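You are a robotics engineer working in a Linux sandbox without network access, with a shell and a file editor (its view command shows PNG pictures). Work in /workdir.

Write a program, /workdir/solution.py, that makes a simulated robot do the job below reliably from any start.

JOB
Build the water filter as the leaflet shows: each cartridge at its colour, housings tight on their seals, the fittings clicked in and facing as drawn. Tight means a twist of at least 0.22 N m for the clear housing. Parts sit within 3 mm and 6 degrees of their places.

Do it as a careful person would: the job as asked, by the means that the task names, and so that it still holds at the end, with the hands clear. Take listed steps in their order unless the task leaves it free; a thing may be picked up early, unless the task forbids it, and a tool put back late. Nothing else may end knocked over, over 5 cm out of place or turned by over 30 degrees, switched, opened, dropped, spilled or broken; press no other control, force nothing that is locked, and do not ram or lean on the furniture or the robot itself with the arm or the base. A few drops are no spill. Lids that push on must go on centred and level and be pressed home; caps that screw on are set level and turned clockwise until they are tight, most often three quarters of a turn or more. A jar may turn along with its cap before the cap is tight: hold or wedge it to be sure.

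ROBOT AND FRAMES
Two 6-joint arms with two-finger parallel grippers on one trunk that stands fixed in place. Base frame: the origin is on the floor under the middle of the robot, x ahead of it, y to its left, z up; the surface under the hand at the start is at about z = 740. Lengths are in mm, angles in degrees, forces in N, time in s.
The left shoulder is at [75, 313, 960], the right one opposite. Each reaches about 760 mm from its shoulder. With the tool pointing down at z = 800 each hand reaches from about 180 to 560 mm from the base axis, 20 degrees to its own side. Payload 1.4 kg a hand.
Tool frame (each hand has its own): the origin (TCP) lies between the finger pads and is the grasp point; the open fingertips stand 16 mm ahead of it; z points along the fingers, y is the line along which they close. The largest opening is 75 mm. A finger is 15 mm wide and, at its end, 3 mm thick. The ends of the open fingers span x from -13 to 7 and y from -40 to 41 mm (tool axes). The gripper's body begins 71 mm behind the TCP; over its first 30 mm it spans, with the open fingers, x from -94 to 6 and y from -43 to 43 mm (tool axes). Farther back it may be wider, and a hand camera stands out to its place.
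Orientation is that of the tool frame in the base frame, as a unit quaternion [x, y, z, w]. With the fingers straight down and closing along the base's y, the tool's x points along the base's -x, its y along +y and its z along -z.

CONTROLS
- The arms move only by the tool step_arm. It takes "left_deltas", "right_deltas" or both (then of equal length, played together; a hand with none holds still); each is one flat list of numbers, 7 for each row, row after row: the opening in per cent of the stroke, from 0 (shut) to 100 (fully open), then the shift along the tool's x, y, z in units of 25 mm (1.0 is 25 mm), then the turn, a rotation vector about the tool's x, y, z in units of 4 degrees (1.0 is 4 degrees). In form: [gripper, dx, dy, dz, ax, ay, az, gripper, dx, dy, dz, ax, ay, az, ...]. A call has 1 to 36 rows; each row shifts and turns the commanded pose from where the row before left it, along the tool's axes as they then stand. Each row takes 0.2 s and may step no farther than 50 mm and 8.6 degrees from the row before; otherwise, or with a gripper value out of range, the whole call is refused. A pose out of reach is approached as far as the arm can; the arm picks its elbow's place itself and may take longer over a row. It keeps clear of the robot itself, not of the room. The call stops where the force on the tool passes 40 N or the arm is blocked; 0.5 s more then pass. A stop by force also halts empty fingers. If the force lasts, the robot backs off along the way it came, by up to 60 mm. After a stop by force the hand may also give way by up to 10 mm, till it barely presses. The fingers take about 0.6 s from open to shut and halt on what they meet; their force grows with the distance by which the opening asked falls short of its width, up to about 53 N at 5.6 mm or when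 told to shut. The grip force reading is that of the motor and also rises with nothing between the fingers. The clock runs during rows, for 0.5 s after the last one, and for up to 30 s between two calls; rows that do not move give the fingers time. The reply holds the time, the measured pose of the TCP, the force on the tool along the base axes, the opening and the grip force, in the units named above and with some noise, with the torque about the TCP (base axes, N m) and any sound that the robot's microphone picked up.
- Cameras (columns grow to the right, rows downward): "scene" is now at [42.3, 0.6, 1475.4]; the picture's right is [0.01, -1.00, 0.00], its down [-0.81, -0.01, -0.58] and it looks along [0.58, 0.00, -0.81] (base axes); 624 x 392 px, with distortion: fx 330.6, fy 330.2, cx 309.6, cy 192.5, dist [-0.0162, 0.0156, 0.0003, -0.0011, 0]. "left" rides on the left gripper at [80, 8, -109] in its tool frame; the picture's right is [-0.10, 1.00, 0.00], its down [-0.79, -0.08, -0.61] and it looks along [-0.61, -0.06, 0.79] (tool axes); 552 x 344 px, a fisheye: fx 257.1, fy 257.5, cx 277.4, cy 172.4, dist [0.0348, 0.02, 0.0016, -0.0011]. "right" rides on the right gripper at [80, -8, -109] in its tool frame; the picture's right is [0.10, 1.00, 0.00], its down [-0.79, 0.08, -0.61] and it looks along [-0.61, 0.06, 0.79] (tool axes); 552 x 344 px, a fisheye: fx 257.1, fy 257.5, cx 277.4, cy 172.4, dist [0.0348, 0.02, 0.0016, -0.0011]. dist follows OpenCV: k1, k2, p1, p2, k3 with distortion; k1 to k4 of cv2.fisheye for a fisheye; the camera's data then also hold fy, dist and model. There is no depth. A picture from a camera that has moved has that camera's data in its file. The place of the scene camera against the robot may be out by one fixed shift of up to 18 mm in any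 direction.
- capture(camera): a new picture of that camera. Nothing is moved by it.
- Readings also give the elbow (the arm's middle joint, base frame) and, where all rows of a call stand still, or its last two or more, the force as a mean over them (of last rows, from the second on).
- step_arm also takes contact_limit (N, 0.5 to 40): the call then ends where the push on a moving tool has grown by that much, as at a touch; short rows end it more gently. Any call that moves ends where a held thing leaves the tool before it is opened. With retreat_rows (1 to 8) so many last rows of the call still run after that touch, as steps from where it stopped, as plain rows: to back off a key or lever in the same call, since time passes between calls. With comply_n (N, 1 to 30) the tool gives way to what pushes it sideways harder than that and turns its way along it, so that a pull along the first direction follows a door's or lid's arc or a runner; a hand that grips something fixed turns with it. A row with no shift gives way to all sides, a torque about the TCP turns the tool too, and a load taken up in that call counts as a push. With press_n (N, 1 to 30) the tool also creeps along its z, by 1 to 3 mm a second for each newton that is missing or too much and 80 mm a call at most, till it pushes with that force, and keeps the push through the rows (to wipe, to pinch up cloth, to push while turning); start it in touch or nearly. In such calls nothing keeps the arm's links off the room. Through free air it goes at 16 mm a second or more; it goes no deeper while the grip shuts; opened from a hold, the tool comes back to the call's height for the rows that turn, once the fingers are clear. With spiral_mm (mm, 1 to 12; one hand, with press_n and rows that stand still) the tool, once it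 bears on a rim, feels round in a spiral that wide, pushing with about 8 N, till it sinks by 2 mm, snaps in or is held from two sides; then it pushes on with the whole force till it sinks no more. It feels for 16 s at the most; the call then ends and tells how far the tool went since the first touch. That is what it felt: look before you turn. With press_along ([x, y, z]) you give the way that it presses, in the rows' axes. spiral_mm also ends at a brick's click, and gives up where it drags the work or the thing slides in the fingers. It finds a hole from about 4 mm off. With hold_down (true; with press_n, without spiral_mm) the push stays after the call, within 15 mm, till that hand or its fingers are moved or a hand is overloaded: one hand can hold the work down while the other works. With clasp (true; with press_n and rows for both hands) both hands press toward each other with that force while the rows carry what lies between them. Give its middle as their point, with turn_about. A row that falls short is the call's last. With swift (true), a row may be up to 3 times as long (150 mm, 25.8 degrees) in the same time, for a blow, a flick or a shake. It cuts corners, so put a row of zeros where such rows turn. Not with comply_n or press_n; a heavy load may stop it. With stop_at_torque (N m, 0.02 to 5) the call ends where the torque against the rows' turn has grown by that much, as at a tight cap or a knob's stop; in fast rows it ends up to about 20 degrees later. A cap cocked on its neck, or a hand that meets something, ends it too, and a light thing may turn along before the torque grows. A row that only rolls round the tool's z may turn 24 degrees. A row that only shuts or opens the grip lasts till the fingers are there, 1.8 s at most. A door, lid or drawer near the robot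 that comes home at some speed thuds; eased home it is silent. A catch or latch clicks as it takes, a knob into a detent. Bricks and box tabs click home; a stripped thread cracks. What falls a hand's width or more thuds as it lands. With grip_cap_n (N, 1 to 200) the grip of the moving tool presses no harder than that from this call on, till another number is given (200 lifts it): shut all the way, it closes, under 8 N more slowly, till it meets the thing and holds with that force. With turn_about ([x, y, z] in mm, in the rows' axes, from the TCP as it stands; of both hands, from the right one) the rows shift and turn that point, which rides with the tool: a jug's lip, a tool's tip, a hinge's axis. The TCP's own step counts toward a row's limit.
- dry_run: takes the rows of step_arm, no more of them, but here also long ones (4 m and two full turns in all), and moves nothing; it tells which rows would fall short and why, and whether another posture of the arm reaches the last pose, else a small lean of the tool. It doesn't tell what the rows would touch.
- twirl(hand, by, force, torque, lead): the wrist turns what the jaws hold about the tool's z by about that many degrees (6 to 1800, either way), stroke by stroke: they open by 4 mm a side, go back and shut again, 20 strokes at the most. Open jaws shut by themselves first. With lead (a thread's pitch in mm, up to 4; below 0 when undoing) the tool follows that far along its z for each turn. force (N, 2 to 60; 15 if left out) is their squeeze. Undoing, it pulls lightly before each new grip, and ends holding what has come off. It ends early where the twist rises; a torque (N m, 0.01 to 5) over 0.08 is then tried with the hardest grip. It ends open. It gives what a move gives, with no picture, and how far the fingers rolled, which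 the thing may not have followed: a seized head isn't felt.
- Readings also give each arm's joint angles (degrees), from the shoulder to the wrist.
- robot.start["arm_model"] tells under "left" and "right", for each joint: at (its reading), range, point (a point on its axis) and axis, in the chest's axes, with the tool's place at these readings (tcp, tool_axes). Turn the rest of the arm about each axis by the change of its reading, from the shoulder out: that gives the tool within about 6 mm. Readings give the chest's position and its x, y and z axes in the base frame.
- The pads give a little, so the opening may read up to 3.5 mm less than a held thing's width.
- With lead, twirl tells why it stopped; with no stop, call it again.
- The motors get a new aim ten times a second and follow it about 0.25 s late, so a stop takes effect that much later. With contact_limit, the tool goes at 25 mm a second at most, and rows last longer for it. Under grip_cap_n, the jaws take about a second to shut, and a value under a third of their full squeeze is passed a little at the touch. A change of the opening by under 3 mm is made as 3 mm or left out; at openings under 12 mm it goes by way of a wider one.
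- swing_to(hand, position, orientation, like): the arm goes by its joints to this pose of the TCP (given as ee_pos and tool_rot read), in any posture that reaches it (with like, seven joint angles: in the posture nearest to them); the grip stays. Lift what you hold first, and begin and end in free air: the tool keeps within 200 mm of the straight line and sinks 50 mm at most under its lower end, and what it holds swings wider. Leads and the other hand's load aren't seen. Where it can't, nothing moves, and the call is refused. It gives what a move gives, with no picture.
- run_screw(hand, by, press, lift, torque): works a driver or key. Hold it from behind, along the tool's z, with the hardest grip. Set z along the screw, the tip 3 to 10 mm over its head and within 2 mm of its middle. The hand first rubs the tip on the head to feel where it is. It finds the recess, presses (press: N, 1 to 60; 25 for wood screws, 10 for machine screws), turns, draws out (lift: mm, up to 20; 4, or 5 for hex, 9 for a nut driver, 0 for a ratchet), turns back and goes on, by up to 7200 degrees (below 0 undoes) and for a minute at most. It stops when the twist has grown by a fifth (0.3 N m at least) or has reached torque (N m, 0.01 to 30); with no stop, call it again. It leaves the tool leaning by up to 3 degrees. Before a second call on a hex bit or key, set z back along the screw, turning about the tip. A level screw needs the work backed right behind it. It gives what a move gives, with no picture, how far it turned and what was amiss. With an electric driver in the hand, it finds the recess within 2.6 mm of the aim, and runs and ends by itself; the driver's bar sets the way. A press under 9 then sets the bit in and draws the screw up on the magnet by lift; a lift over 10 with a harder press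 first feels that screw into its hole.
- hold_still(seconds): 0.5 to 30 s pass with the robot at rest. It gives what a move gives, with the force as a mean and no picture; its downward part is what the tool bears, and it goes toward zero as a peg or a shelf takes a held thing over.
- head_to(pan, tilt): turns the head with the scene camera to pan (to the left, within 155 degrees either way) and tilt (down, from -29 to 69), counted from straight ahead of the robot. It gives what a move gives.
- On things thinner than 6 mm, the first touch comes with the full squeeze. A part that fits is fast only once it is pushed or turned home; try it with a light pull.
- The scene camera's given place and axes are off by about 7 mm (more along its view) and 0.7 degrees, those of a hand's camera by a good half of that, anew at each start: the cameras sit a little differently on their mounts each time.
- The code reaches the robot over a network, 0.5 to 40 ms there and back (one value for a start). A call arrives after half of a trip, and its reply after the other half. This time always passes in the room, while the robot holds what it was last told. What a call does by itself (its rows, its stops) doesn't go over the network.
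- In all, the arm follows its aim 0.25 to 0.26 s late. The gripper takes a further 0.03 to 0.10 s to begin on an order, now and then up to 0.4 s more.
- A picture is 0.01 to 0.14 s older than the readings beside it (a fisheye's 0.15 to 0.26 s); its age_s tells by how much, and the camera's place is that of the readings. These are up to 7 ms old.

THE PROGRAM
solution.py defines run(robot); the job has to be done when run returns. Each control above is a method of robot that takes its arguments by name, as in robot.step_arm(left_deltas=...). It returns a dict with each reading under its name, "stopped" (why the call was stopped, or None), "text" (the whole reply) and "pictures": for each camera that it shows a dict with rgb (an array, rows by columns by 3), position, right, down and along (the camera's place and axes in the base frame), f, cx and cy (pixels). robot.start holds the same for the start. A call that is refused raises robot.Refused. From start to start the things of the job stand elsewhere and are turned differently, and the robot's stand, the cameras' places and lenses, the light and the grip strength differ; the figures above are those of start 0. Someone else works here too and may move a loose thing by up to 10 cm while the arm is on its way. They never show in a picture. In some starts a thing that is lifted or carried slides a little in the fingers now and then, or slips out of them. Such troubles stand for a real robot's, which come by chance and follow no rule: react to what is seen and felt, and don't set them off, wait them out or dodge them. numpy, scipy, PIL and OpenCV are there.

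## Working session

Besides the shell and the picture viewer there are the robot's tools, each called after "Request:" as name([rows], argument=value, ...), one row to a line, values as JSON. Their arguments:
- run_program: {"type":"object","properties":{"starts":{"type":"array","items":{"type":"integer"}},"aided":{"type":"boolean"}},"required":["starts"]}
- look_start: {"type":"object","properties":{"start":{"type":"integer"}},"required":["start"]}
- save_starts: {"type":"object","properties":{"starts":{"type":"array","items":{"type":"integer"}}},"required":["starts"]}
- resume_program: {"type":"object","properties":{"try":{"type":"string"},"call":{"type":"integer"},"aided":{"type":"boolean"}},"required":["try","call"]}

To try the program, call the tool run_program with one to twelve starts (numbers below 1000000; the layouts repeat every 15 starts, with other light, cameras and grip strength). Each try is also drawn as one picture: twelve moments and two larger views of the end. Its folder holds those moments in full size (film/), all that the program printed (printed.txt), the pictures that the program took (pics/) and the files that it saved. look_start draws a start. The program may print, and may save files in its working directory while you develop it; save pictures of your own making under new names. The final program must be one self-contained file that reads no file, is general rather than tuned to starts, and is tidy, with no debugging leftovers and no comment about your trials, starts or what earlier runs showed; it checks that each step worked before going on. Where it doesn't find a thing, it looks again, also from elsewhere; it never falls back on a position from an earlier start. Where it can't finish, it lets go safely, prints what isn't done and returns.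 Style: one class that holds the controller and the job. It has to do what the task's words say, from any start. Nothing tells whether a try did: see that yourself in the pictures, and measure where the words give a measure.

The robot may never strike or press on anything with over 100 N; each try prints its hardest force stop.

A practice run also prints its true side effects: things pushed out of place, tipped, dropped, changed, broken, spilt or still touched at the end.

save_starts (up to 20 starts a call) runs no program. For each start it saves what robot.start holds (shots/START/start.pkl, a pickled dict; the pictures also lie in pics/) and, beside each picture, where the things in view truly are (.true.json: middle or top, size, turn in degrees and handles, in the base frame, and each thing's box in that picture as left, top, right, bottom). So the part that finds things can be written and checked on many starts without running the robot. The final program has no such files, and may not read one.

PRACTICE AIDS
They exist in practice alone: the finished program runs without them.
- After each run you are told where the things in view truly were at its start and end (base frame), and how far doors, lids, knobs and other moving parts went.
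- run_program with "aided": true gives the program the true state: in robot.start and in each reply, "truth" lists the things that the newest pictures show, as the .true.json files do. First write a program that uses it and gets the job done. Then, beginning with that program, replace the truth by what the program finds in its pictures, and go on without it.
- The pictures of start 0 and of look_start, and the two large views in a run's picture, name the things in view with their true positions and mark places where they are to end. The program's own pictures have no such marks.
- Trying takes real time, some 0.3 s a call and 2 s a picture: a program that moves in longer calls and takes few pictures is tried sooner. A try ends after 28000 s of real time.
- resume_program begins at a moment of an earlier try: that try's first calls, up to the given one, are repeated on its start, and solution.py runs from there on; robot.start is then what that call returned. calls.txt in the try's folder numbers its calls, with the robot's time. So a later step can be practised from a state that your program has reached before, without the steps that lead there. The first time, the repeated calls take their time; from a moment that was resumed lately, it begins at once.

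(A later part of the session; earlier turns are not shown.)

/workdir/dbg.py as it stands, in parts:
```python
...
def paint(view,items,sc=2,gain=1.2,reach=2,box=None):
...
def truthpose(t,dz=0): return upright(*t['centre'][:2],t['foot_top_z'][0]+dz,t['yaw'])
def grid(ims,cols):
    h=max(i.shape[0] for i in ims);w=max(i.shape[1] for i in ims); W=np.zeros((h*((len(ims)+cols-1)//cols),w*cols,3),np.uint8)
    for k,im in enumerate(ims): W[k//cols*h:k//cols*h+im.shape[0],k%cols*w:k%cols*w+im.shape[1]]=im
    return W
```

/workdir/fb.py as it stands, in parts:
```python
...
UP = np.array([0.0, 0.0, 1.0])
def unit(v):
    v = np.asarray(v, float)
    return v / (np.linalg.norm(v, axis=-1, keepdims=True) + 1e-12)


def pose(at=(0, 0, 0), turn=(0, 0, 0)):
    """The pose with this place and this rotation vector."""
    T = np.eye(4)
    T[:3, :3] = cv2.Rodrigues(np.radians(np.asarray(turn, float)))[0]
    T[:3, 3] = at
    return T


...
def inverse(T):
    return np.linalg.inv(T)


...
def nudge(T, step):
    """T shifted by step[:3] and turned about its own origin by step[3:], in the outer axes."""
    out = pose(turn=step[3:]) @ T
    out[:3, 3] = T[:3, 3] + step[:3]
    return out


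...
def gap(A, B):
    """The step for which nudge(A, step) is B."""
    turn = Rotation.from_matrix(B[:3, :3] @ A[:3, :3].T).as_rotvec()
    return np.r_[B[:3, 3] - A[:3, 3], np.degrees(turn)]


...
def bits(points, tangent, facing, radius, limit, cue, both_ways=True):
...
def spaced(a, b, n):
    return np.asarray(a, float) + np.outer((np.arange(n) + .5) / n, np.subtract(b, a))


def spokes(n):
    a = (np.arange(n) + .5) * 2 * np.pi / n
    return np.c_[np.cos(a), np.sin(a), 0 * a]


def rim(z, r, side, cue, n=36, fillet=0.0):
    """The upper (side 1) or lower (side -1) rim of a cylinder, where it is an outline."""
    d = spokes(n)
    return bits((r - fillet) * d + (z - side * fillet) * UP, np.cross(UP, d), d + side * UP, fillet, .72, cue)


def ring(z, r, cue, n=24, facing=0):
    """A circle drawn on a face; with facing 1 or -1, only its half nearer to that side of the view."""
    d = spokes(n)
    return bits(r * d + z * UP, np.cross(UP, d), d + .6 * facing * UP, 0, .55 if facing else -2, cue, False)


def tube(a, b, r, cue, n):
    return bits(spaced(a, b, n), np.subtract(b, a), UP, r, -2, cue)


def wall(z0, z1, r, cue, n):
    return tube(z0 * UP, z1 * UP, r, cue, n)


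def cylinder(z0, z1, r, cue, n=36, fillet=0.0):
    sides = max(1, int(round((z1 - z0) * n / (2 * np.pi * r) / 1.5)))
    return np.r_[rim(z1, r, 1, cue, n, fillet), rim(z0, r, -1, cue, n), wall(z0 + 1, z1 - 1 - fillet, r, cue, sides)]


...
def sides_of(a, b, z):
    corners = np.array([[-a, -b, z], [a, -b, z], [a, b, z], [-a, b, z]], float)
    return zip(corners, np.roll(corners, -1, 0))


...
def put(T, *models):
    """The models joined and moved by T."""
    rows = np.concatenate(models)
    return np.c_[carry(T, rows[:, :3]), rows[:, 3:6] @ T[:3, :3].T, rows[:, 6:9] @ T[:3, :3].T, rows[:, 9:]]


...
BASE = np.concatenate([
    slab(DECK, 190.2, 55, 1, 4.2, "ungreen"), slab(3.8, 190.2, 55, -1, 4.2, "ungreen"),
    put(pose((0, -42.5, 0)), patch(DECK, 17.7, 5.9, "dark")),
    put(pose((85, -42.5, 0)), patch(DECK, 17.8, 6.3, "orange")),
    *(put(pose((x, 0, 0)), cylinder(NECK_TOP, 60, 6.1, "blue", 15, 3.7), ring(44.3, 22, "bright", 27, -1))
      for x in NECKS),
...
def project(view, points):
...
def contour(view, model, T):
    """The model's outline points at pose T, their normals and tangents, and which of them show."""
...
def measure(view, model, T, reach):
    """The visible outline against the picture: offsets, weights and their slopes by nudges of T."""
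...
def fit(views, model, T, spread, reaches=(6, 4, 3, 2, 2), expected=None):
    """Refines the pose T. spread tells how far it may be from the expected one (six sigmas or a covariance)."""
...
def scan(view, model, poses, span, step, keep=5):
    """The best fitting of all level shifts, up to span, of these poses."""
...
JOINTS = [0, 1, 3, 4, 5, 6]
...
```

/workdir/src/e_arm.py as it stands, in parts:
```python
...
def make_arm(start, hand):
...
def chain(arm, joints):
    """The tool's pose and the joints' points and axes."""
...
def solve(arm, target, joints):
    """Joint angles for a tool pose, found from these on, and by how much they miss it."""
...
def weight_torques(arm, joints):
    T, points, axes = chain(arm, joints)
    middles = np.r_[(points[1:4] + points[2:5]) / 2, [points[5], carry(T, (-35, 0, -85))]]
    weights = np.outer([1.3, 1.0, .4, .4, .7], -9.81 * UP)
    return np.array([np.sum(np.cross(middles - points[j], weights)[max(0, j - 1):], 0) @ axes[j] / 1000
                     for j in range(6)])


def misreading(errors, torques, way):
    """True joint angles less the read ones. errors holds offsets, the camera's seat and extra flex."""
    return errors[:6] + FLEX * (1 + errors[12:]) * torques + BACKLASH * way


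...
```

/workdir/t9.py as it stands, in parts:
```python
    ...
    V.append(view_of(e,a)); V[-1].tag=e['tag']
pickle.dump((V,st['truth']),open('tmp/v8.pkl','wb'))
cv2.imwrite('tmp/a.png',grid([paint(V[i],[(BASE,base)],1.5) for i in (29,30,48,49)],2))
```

```bash
cd /workdir; cat > t10.py <<'EOF'
from dbg import *
import sys
V,TR=pickle.load(open('tmp/v8.pkl','rb'))
def flat(z0,z1,ro,ri,fi,cue,n=48):
    d=spokes(n)
    inner=[bits((ri+fi)*d+(z-s*fi)*UP,np.cross(UP,d),-d+s*UP,fi,.72,cue) for z,s in((z1,1),(z0,-1))]
    return np.concatenate([rim(z1,ro,1,cue,n,fi),rim(z0,ro,-1,cue,n,fi),*inner])
X=pose(turn=(0,-90,0)); Y=pose(turn=(90,0,0))
def arc(x,z,r,a1,rt,n):
    a=np.radians(np.linspace(175,a1,n)); d=np.c_[np.cos(a),0*a,np.sin(a)]
    return bits(np.array([x,0,z])+r*d,np.cross([0,1,0],d),UP,rt,-2,'any')
P={
'seal':(dict(z0=0,z1=4,ro=28,ri=23.,fi=.5),lambda g:flat(g.z0,g.z1,g.ro,g.ri,g.fi,'red')),
'sediment':(dict(z0=0,z1=100,r=18,h=7.),lambda g:np.r_[rim(g.z1,g.r,1,'any'),rim(g.z0,g.r,-1,'any'),wall(2,98,g.r,'any',20),ring(g.z1,g.h,'dark',12)]),
'carbon':(dict(z0=0,z1=100,r=18),lambda g:np.r_[rim(g.z1,g.r,1,'dark'),rim(g.z0,g.r,-1,'dark'),wall(2,98,g.r,'dark',20)]),
'mineral':(dict(z0=0,z1=100,r=18,h=7.),lambda g:np.r_[rim(g.z1,g.r,1,'red'),rim(g.z0,g.r,-1,'red'),wall(2,98,g.r,'red',20),ring(g.z1,g.h,'dark',12)]),
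'elbow':(dict(z0=14,z1=44,r=9,za=35,ra=8,xa=22,rc=6.5,xc=26.),lambda g:np.r_[rim(g.z1,g.r,1,'blue',24),wall(16,26,g.r,'blue',4),wall(28,42,g.r,'blue',5),rim(g.z0,g.r,-1,'any',24),put(pose((0,0,g.za))@X,wall(11,20,g.ra,'blue',4),cylinder(g.xa,g.xc,g.rc,'blue',16)[:66])]),
'gauge':(dict(zc=46,r=20,yf=9,yb=9,rf=18.5,rs=7.5),lambda g:np.r_[put(pose((0,0,g.zc))@Y,rim(-g.yb,g.r,-1,'dark'),wall(-7,7,g.r,'dark',4),ring(g.yf,g.rf,'bright',36)),wall(15,24,g.rs,'any',4)]),
'housing':(dict(z0=0,rr=27.5,zr=12,rt=26,zf0=110,zf1=116,rf=27.5,z1=134,rk=16.),lambda g:np.r_[rim(g.z0,g.rr,-1,'blue',48),wall(2,9,g.rr,'blue',3),ring(g.zr,g.rr-1,'any',40,-1)[:0],wall(16,105,g.rt,'any',16),ring(g.zf0,g.rf,'blue',48,-1),rim(g.zf1,g.rf,1,'blue',48),rim(g.z1,g.rk,1,'blue',30),wall(119,132,g.rk,'blue',4)]),
'wheel':(dict(z0=0,rh=10,zw=13,z1=25,r=16.),lambda g:np.r_[rim(g.z0,g.rh,-1,'blue',24),wall(1,9,g.rh,'blue',3),rim(g.zw,g.r,-1,'blue'),rim(g.z1,g.r,1,'blue'),wall(15,23,g.r,'blue',3)]),
'spout':(dict(rb=8,zb=40,rt=4.5,xa=28,za=115,ra=28,xe=56.),lambda g:np.r_[wall(16,38,g.rb,'any',8),ring(g.zb,g.rb,'any',20,-1),wall(48,112,g.rt,'any',16),arc(g.xa,g.za,g.ra,5,g.rt,16),tube((g.xe,0,100),(g.xe,0,112),g.rt,'any',3)]),
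}
def tp(n): return [t for t in TR if n in t['name'] and 'board' not in t['name']]
inst={'left':[],'right':[]}
for n in P:
    for t in tp(n):
        T=truthpose(t)
        if n=='elbow': T=T@pose((8.5,0,0))
        if n=='spout': T=T@pose((-29,0,2))
        inst['left' if t['centre'][1]>0 else 'right'].append(Record(kind=n,T=T,T0=T.copy()))
G={n:dict(P[n][0]) for n in P}
def model(n,g=None): return P[n][1](Record(**(g or G[n])))
for h,idx in(('left',range(14,28)),('right',range(32,47))):
    I=inst[h]; views=[V[i] for i in idx]
    for v in views: v.cam0=v.camera.copy()
    def joint(): return np.concatenate([put(i.T,model(i.kind)) for i in I if i.kind!='spout'])
    c=np.mean([i.T[:3,3] for i in I],0); C=pose(c)
    for it,reach in enumerate((6,4,4,3,3,3,2,2,2,2,2,2)):
        M=put(inverse(C),joint())
        for v in views:
            if it==0:
                f=max([fit([v],M,T,[10,10,3,.5,.5,2]) for T in scan(v,M,[C],20,2,3)],key=lambda f:f.hits)
            else: f=fit([v],M,C,[1,1,1,.2,.2,.2],(reach,))
            v.camera=C@inverse(f.pose)@v.camera
        for i in I:
            vs=views if i.kind!='spout' else views[8:]
            if i.kind=='spout' and it==0:
                i.T=max([fit(vs,model('spout'),nudge(i.T,[0,0,0,0,0,y]),[3,3,.3,3,3,10]) for y in range(-30,31,6)],key=lambda f:f.hits).pose
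            f=fit(vs,model(i.kind),i.T,[2,2,.001,*([2,2] if i.kind=='spout' else [.01,.01]),2 if i.kind in('elbow','gauge','spout') else .01],(reach,)); i.T=f.pose; i.share=f.share
        for n in {i.kind for i in I}:
            keys=list(G[n]); H=np.eye(len(keys))*.5; b=np.zeros(len(keys)); M=model(n)
            dM=[model(n,{**G[n],k:G[n][k]+1e-3}) for k in keys]
            for i in I:
                if i.kind!=n: continue
                for v in (views if n!='spout' else views[8:]):
                    m=measure(v,M,i.T,reach)
                    if len(m.rows)<3: continue
                    B=np.stack([np.sum((project(v,contour(v,d[m.rows],i.T)[0])-m.pixels)*m.out,1)/1e-3 for d in dM],1)
                    w=m.weight/(1+(m.offset/(.45*reach))**2)**2; H+=B.T@(B*w[:,None]); b+=B.T@(w*m.offset)
            for k,d in zip(keys,np.clip(np.linalg.solve(H,b),-1.5,1.5)): G[n][k]+=d
    for i in I: print(i.kind,gap(i.T0,i.T),round(i.share,2))
    for v in views: print('  view',gap(C,v.cam0@inverse(v.camera)@C))
for n in G: print(n,{k:round(float(x),2) for k,x in G[n].items()})
ims=[paint(V[k],[(model(i.kind),i.T)],4,box=400) for k,i in [(20,inst['left'][6]),(19,inst['left'][6]),(21,inst['left'][7]),(20,inst['left'][7]),(16,inst['left'][1]),(39,inst['right'][3]),(44,inst['right'][3])]]
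ims+=[paint(V[k],[(model(i.kind),i.T)],2.4,box=400) for k,i in [(43,inst['right'][4]),(44,inst['right'][4]),(33,inst['right'][1]),(43,inst['right'][1]),(23,inst['left'][3])]]
cv2.imwrite('tmp/a.png',grid(ims,4))
EOF
time python3 t10.py
```

```text
seal [-0.16  0.4   0.   -0.01  0.   -0.  ] 0.73
seal [ 0.04 -0.    0.    0.   -0.   -0.  ] 0.84
seal [ 0.05 -0.26 -0.    0.01 -0.   -0.  ] 0.85
sediment [ 0.17  0.32  0.   -0.01 -0.01  0.  ] 0.69
carbon [-0.91  0.56  0.   -0.01 -0.01  0.  ] 0.87
mineral [ 0.32  0.27 -0.   -0.   -0.01 -0.  ] 0.84
elbow [ 0.44  0.25 -0.   -0.   -0.    0.7 ] 0.61
gauge [-0.18 -0.25 -0.    0.    0.02  0.04] 0.73
  view [-12.54   5.77  -0.66   0.77   0.1    0.58]
  view [-12.3    6.29  -1.64   1.2    0.25   0.82]
  view [-11.8    5.51   0.36   0.88  -0.39   0.65]
  view [-11.6    6.26  -0.21   0.56  -0.31   0.66]
  view [-11.81   6.32  -1.32   0.52  -0.04   0.67]
  view [-11.89   5.62  -2.33   0.82   0.09   0.7 ]
  view [-11.56   6.67  -1.28   1.11  -0.15   0.87]
  view [-12.79   5.03   0.19   0.53   0.09   0.7 ]
  view [-11.97   6.15  -0.59   0.56  -0.24   0.79]
  view [-13.08   7.14  -2.78   0.84   0.38   1.27]
  view [-11.64   5.79  -2.24   0.51  -0.42   0.66]
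  view [-10.38   5.4   -3.     0.61  -0.06   0.83]
  view [-11.47   7.27  -1.83   0.79   0.02   0.72]
  view [-11.34   7.26  -1.56   0.61  -0.23   0.67]
housing [ 0.36  0.34 -0.   -0.02  0.01  0.  ] 0.67
housing [ 0.3   0.07 -0.   -0.01 -0.01 -0.  ] 0.7
housing [ 0.23 -0.15 -0.    0.    0.01 -0.  ] 0.75
wheel [-1.33 -0.3  -0.    0.   -0.   -0.  ] 0.66
spout [ -2.24  -1.63   0.01   0.55   0.29 -25.4 ] 0.52
  view [-2.33  5.17 -3.32 -0.95  0.28  1.45]
  view [ 0.07  4.27 -1.41 -0.75  0.01  1.48]
  view [-3.09  4.17 -1.75 -0.8   0.28  1.03]
  view [-3.92  4.27 -1.74 -0.72  0.44  1.26]
  view [-5.21  4.34 -2.95 -1.    0.77  1.03]
  view [-3.99  2.77 -2.99 -1.11  0.32  1.17]
  view [-4.98  4.48 -2.17 -1.08  0.57  1.35]
  view [-4.25  5.41 -1.63 -0.92  0.11  1.21]
  view [-3.56  4.36 -1.53 -1.07 -0.23  1.06]
  view [-3.62  3.53 -2.43 -1.06  0.13  1.25]
  view [-2.26  3.31 -0.88 -0.96 -0.21  1.07]
  view [-4.24  4.4  -2.27 -0.88 -0.57  0.82]
  view [-2.83  4.8  -1.4  -0.69 -0.43  0.96]
  view [-1.59  4.14 -1.63 -0.84 -0.23  1.  ]
  view [-2.21  5.09 -0.59 -0.4   0.07  1.31]
seal {'z0': 0.55, 'z1': 4.48, 'ro': 27.89, 'ri': 22.66, 'fi': 1.98}
sediment {'z0': 2.28, 'z1': 99.31, 'r': 18.99, 'h': 6.59}
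carbon {'z0': 1.96, 'z1': 99.2, 'r': 18.51}
mineral {'z0': 0.82, 'z1': 99.18, 'r': 18.76, 'h': 6.36}
elbow {'z0': 14.45, 'z1': 41.41, 'r': 8.96, 'za': 34.39, 'ra': 8.03, 'xa': 22.9, 'rc': 6.08, 'xc': 25.9}
gauge {'zc': 45.89, 'r': 19.25, 'yf': 8.69, 'yb': 8.24, 'rf': 18.34, 'rs': 8.18}
housing {'z0': -0.54, 'rr': 27.19, 'zr': 12.0, 'rt': 25.95, 'zf0': 110.73, 'zf1': 113.93, 'rf': 26.26, 'z1': 131.76, 'rk': 16.38}
wheel {'z0': 3.63, 'rh': 12.49, 'zw': 15.05, 'z1': 23.83, 'r': 16.34}
spout {'rb': 8.54, 'zb': 45.57, 'rt': 4.1, 'xa': 28.66, 'za': 114.84, 'ra': 27.13, 'xe': 56.01}
real	0m8.156s
user	0m7.863s
sys	0m0.298s
```

View /workdir/tmp/a.png

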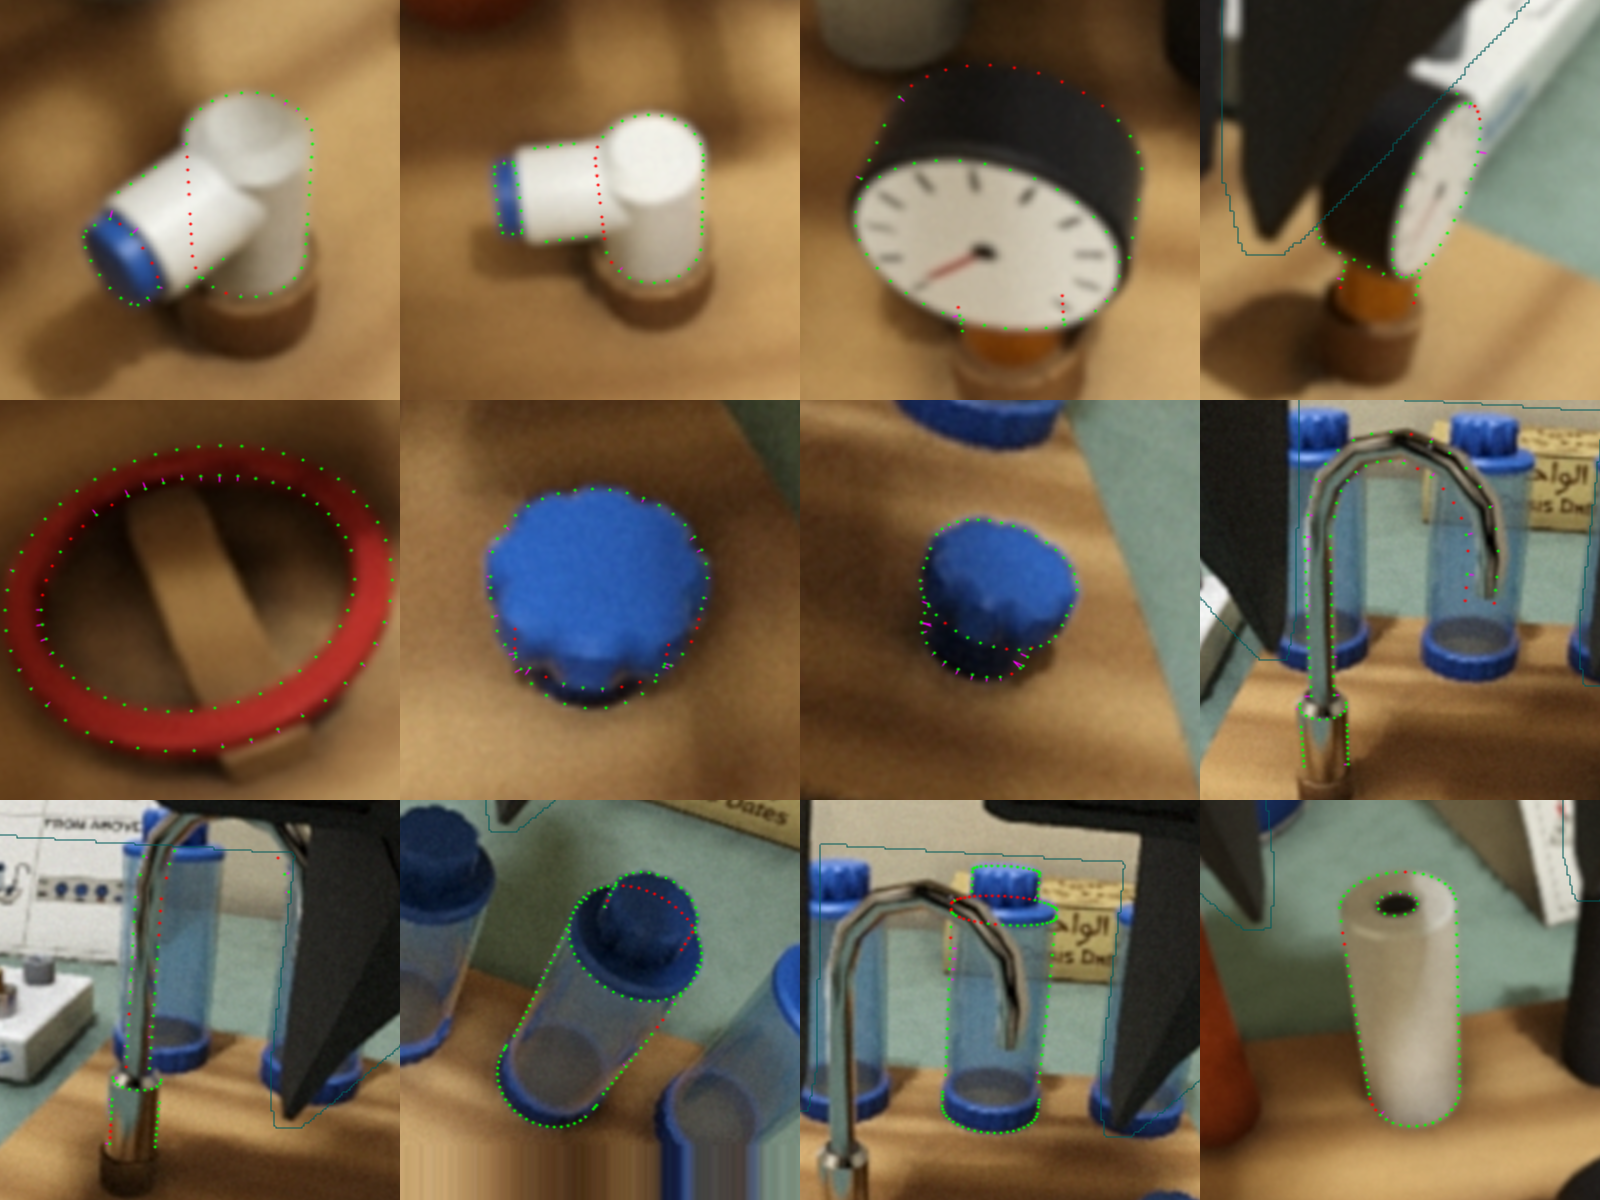

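```bash
cd /workdir; cat >> t10.py <<'EOF'
pickle.dump({i:V[i].camera for i in [*range(14,28),*range(32,47)]},open('tmp/cam8.pkl','wb'))
EOF
python3 t10.py >/dev/null; cat > t11.py <<'EOF'
from dbg import *
D=pickle.load(open('runs/008_start5/log.pkl','rb')); L=D['log']; st=D['start']
V,TR=pickle.load(open('tmp/v8.pkl','rb')); C=pickle.load(open('tmp/cam8.pkl','rb'))
base=truthpose(TR[0])
for i,v in enumerate(V):
    if v.tag=='base':
        f=max([fit([v],BASE,T,[20,20,20,5,5,5],(8,6,4,3,2,2)) for T in scan(v,BASE,[base],30,3,4)],key=lambda f:f.hits); C[i]=base@inverse(f.pose)@v.camera
mount={'left':[-3.33,-0.49,3.44,0,.24,0],'right':[-.67,5.62,-.22,-.2,.05,.17]}
for h in('left','right'):
    a=make_arm(st,h); obs=[]
    for i,e in enumerate(L):
        if e['cam']!=h: continue
        q=np.array(e['state'][h+'_joint angles'])[JOINTS]; a.way=np.sign(q-a.joints); a.joints=q
        if i in C: obs.append((q,a.way,weight_torques(a,q),C[i],e['tag']))
    def res(x,mode,raw=False):
        import copy; b=copy.copy(a)
        if 'l' in mode: b.points=a.points+x[18:36].reshape(6,3); b.home=nudge(a.home,np.r_[x[36:39],0,0,0])
        out=[]
        for q,w,g,c,tag in obs:
            T=chain(b,q+misreading(x[:18],g,w))[0]@nudge(a.camera,x[6:12])
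            if 'm' in mode: T=pose(a.points[0])@pose(x[39:42],x[42:45])@pose(-a.points[0])@T
            P=c@pose((0,0,220)); out.append(gap(P,T@pose((0,0,220))))
        out=np.array(out)
        if raw: return out
        return np.r_[(out/[.7,.7,.7,.2,.2,.2]).ravel(),x[:6]/3,(x[6:12]-mount[h])/[.4,.4,.4,.3,.3,.3],x[12:18]/.5,x[18:39]/2,x[39:42]/5,x[42:45]/1]
    for mode in('','m','l','lm'):
        r=least_squares(res,np.zeros(45),args=(mode,),loss='soft_l1'); e=res(r.x,mode,True)
        print(h,mode.ljust(2),'rms',np.sqrt((e**2).mean(0)),'off',r.x[:6],'cam',r.x[6:12],'flex',r.x[13:17],r.x[39:] if 'm' in mode else '')
        if mode=='': print(e[[0,5,10,-4,-3,-2,-1]])
        if mode=='l': print(r.x[18:39].reshape(-1,3).T)
EOF
python3 t11.py
```

```text
left    rms [0.9  2.31 0.83 0.28 0.18 0.17] off [-0.08  2.02 -2.14  2.45 -0.71 -5.46] cam [-5.1  -0.53  3.63  0.13 -0.48  0.04] flex [-1.44 -0.53 -0.1  -0.27] 
[[ 0.38  0.27 -0.68  0.27  0.27 -0.07]
 [-0.15  2.54 -0.92  0.17 -0.07  0.  ]
 [-1.28 -0.51 -0.13 -0.1  -0.37 -0.14]
 [-0.07 -3.64  0.66 -0.44  0.07 -0.39]
 [-0.87 -2.07 -0.95 -0.34 -0.02  0.02]
 [-2.77 -3.8   0.3  -0.39  0.26 -0.04]
 [-1.36 -1.98  1.85 -0.35 -0.01 -0.07]]
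left m  rms [0.39 0.59 0.7  0.14 0.15 0.16] off [ 0.03  1.21 -0.15  1.42 -0.57 -5.41] cam [-3.35 -0.43  3.51  0.32  0.1  -0.05] flex [-1.1  -0.32 -0.14 -0.03] [ 8.38 -0.71 -0.06 -0.12 -1.17 -0.  ]
left l  rms [0.46 0.68 0.77 0.29 0.17 0.17] off [ 0.33  0.87 -1.51  2.14 -0.65 -5.01] cam [-3.4  -0.54  3.47  0.1  -0.36  0.08] flex [-0.97 -0.13  0.01 -0.07] 
[[ 9.09  1.38 -1.13  0.16  0.88  3.47  2.93]
 [-1.24  0.84 -0.71  0.11 -1.47 -2.   -1.54]
 [ 0.   -0.22  1.1   0.68  0.38 -0.01 -0.85]]
left lm rms [0.39 0.56 0.7  0.14 0.15 0.16] off [ 0.11  1.03 -0.04  1.23 -0.56 -5.27] cam [-3.34 -0.47  3.46  0.32  0.1   0.01] flex [-0.93 -0.16 -0.06 -0.01] [ 7.72 -0.48  1.05 -0.13 -1.2  -0.01]
right    rms [0.68 1.01 0.97 0.32 0.2  0.2 ] off [ 0.03  0.93 -1.14  0.99  0.96  3.69] cam [-0.6   5.72 -0.14 -0.08 -0.76  0.07] flex [-1.2  -0.32 -0.36  0.09] 
[[ 1.02  1.68 -1.56 -0.22  0.17  0.32]
 [-0.26 -1.27  0.35 -0.27  0.01 -0.01]
 [ 0.11 -0.35  0.59 -0.26 -0.01 -0.09]
 [ 0.4   1.31  0.42  0.55  0.18 -0.15]
 [-0.01 -0.11  0.13  0.31  0.13 -0.24]
 [-0.16  1.06  0.83  0.63  0.1  -0.23]
 [ 0.46 -0.5   2.08  0.51  0.17 -0.28]]
right m  rms [0.6  0.67 0.73 0.11 0.19 0.2 ] off [ 0.15  1.87 -0.64  0.24  1.08  3.83] cam [-0.59  5.71 -0.2  -0.12 -0.    0.08] flex [-1.09 -0.5  -0.29  0.14] [ 0.72 -0.67  0.08  0.1  -1.48  0.02]
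right l  rms [0.6  0.8  0.89 0.33 0.18 0.2 ] off [ 0.05  0.87 -0.92  0.92  1.06  3.63] cam [-0.69  5.66 -0.21 -0.17 -0.7   0.15] flex [-1.25 -0.54 -0.32  0.07] 
[[ 2.63 -0.91 -0.25 -0.19 -0.6   2.12  0.43]
 [-0.84  0.53  0.15  0.12 -1.04  0.79  0.97]
 [-0.    0.32  0.55  1.08 -0.54 -0.02 -0.19]]
right lm rms [0.59 0.66 0.66 0.11 0.17 0.2 ] off [ 0.12  2.03 -0.48 -0.04  1.06  3.71] cam [-0.67  5.64 -0.2  -0.11 -0.    0.17] flex [-1.27 -0.42 -0.15  0.12] [ 0.24 -0.4   1.9   0.09 -1.44  0.01]
```

```bash
cd /workdir; cat > bund.py <<'EOF'
from dbg import *
def bundle(model,g,obs,reaches=(4,3,3,2,2,2,2,2),spread=None,fixed=()):
    "obs: list of [views,T]; g dict; per-obs pose refit with spread, Schur-free alternation"
    g=dict(g); keys=[k for k in g if k not in fixed]
    for reach in reaches:
        M=model(Record(**g)); dM=[model(Record(**{**g,k:g[k]+1e-3})) for k in keys]
        dM=[d if d.shape==M.shape else None for d in dM]
        H=np.eye(len(keys))*.5; b=np.zeros(len(keys)); sh=[]
        for o in obs:
            if len(o)<3: o.append(o[1].copy())
            f=fit(o[0],M,o[1],spread,(reach,),o[2]); o[1]=f.pose; sh.append(f.share); A=[];B=[];O=[];W=[]
            for v in o[0]:
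                m=measure(v,M,o[1],reach)
                if len(m.rows)<3: continue
                B.append(np.stack([np.sum((project(v,contour(v,d[m.rows],o[1])[0])-m.pixels)*m.out,1)/1e-3 if d is not None else 0*m.offset for d in dM],1))
                A.append(m.slopes);O.append(m.offset);W.append(m.weight/(1+(m.offset/(.45*reach))**2)**2)
            if not A: continue
            A,B,O,W=map(np.concatenate,(A,B,O,W)); Pr=.5*np.diag(np.asarray(spread,float)**-2)
            Hi=np.linalg.inv(A.T@(A*W[:,None])+Pr); AB=A.T@(B*W[:,None])
            H+=B.T@(B*W[:,None])-AB.T@Hi@AB; b+=B.T@(W*O)-AB.T@Hi@(A.T@(W*O)+Pr@gap(o[1],o[2]))
        for k,d in zip(keys,np.clip(np.linalg.solve(H,b),-1.5,1.5)): g[k]+=d
    print({k:round(float(x),2) for k,x in g.items()},'share',np.round(np.mean(sh),2))
    return g
EOF
cat > t12.py <<'EOF'
from bund import *
V,TR=pickle.load(open('tmp/v8.pkl','rb')); C=pickle.load(open('tmp/cam8.pkl','rb'))
for i in C: V[i].camera=C[i]
def board(g):
    return np.concatenate([bits(spaced(p,q,30),q-p,np.cross(unit(q-p),UP)+s*UP,g.f,.72,'orange') for z,s in((g.z1,1),(g.z0,-1)) for p,q in sides_of(g.a-g.f,g.b-g.f,z-s*g.f)])
ims=[]
for t,idx,b in((TR[-2],range(14,28),135),(TR[-1],range(32,47),110)):
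    obs=[[[V[i] for i in idx],truthpose(t)]]
    g=bundle(board,dict(a=120,b=b,z0=0,z1=12,f=1.5),obs,spread=[1,1,.01,.01,.01,.5]); print(gap(obs[0][2],obs[0][1]))
    ims+=[paint(V[i],[(board(Record(**g)),obs[0][1])],1.4) for i in ((16,26) if b==135 else (43,38))]
cv2.imwrite('tmp/a.png',grid(ims,2))
# spout
def arc(x,z,r,a1,rt,n):
    a=np.radians(np.linspace(175,a1,n)); d=np.c_[np.cos(a),0*a,np.sin(a)]
    return bits(np.array([x,0,z])+r*d,np.cross([0,1,0],d),UP,rt,-2,'any')
sp=lambda g:np.r_[wall(16,42,g.rb,'any',8),ring(g.zb,g.rb,'any',20,-1),wall(52,112,g.rt,'any',16),arc(g.ra,g.za,g.ra,5,g.rt,16),tube((2*g.ra,0,100),(2*g.ra,0,112),g.rt,'any',3)]
t=[t for t in TR if 'spout' in t['name']][0]; T0=truthpose(t)@pose((-31,0,2))
for idx in ((32,37,38),(42,43,44,45)):
  for ra in (28,30,32):
    g=dict(rb=8.5,zb=45.5,rt=4.3,za=114,ra=ra); vs=[V[i] for i in idx]
    T=max([fit(vs,sp(Record(**g)),nudge(T0,[0,0,0,0,0,y]),[3,3,.3,3,3,10]) for y in range(-30,31,6)],key=lambda f:f.hits).pose
    obs=[[vs,T]]; g=bundle(sp,g,obs,spread=[2,2,.1,3,3,5]); print(gap(T0,obs[0][1]))
EOF
python3 t12.py
```

```text
{'a': 119.98, 'b': 134.61, 'z0': 0.11, 'z1': 11.9, 'f': 2.74} share 0.63
[-0.62 -0.49  0.   -0.    0.    0.28]
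{'a': 119.47, 'b': 109.15, 'z0': 1.3, 'z1': 9.02, 'f': -2.34} share 0.58
[ 0.02  0.31 -0.   -0.    0.   -0.14]
{'rb': 8.15, 'zb': 48.6, 'rt': 4.13, 'za': 115.19, 'ra': 27.64} share 0.48
[  0.26   0.48   0.06   3.52   1.05 -30.79]
{'rb': 9.24, 'zb': 50.31, 'rt': 4.03, 'za': 116.1, 'ra': 28.65} share 0.55
[ 1.36 -0.9   0.05  2.52 -0.6  -1.25]
{'rb': 9.24, 'zb': 43.8, 'rt': 4.19, 'za': 115.26, 'ra': 31.98} share 0.53
[  0.1   -2.29   0.08   2.14   0.22 -15.92]
{'rb': 8.38, 'zb': 47.77, 'rt': 4.02, 'za': 113.59, 'ra': 28.44} share 0.39
[ 0.97 -4.08  0.07 -2.73  0.31 -4.09]
{'rb': 8.46, 'zb': 47.24, 'rt': 4.23, 'za': 112.48, 'ra': 29.77} share 0.39
[  0.74  -4.22  -0.05  -3.1    1.3  -10.89]
{'rb': 8.38, 'zb': 48.09, 'rt': 3.44, 'za': 114.64, 'ra': 31.23} share 0.42
[  2.97  -2.79  -0.01  -0.34  -0.97 -24.46]
```

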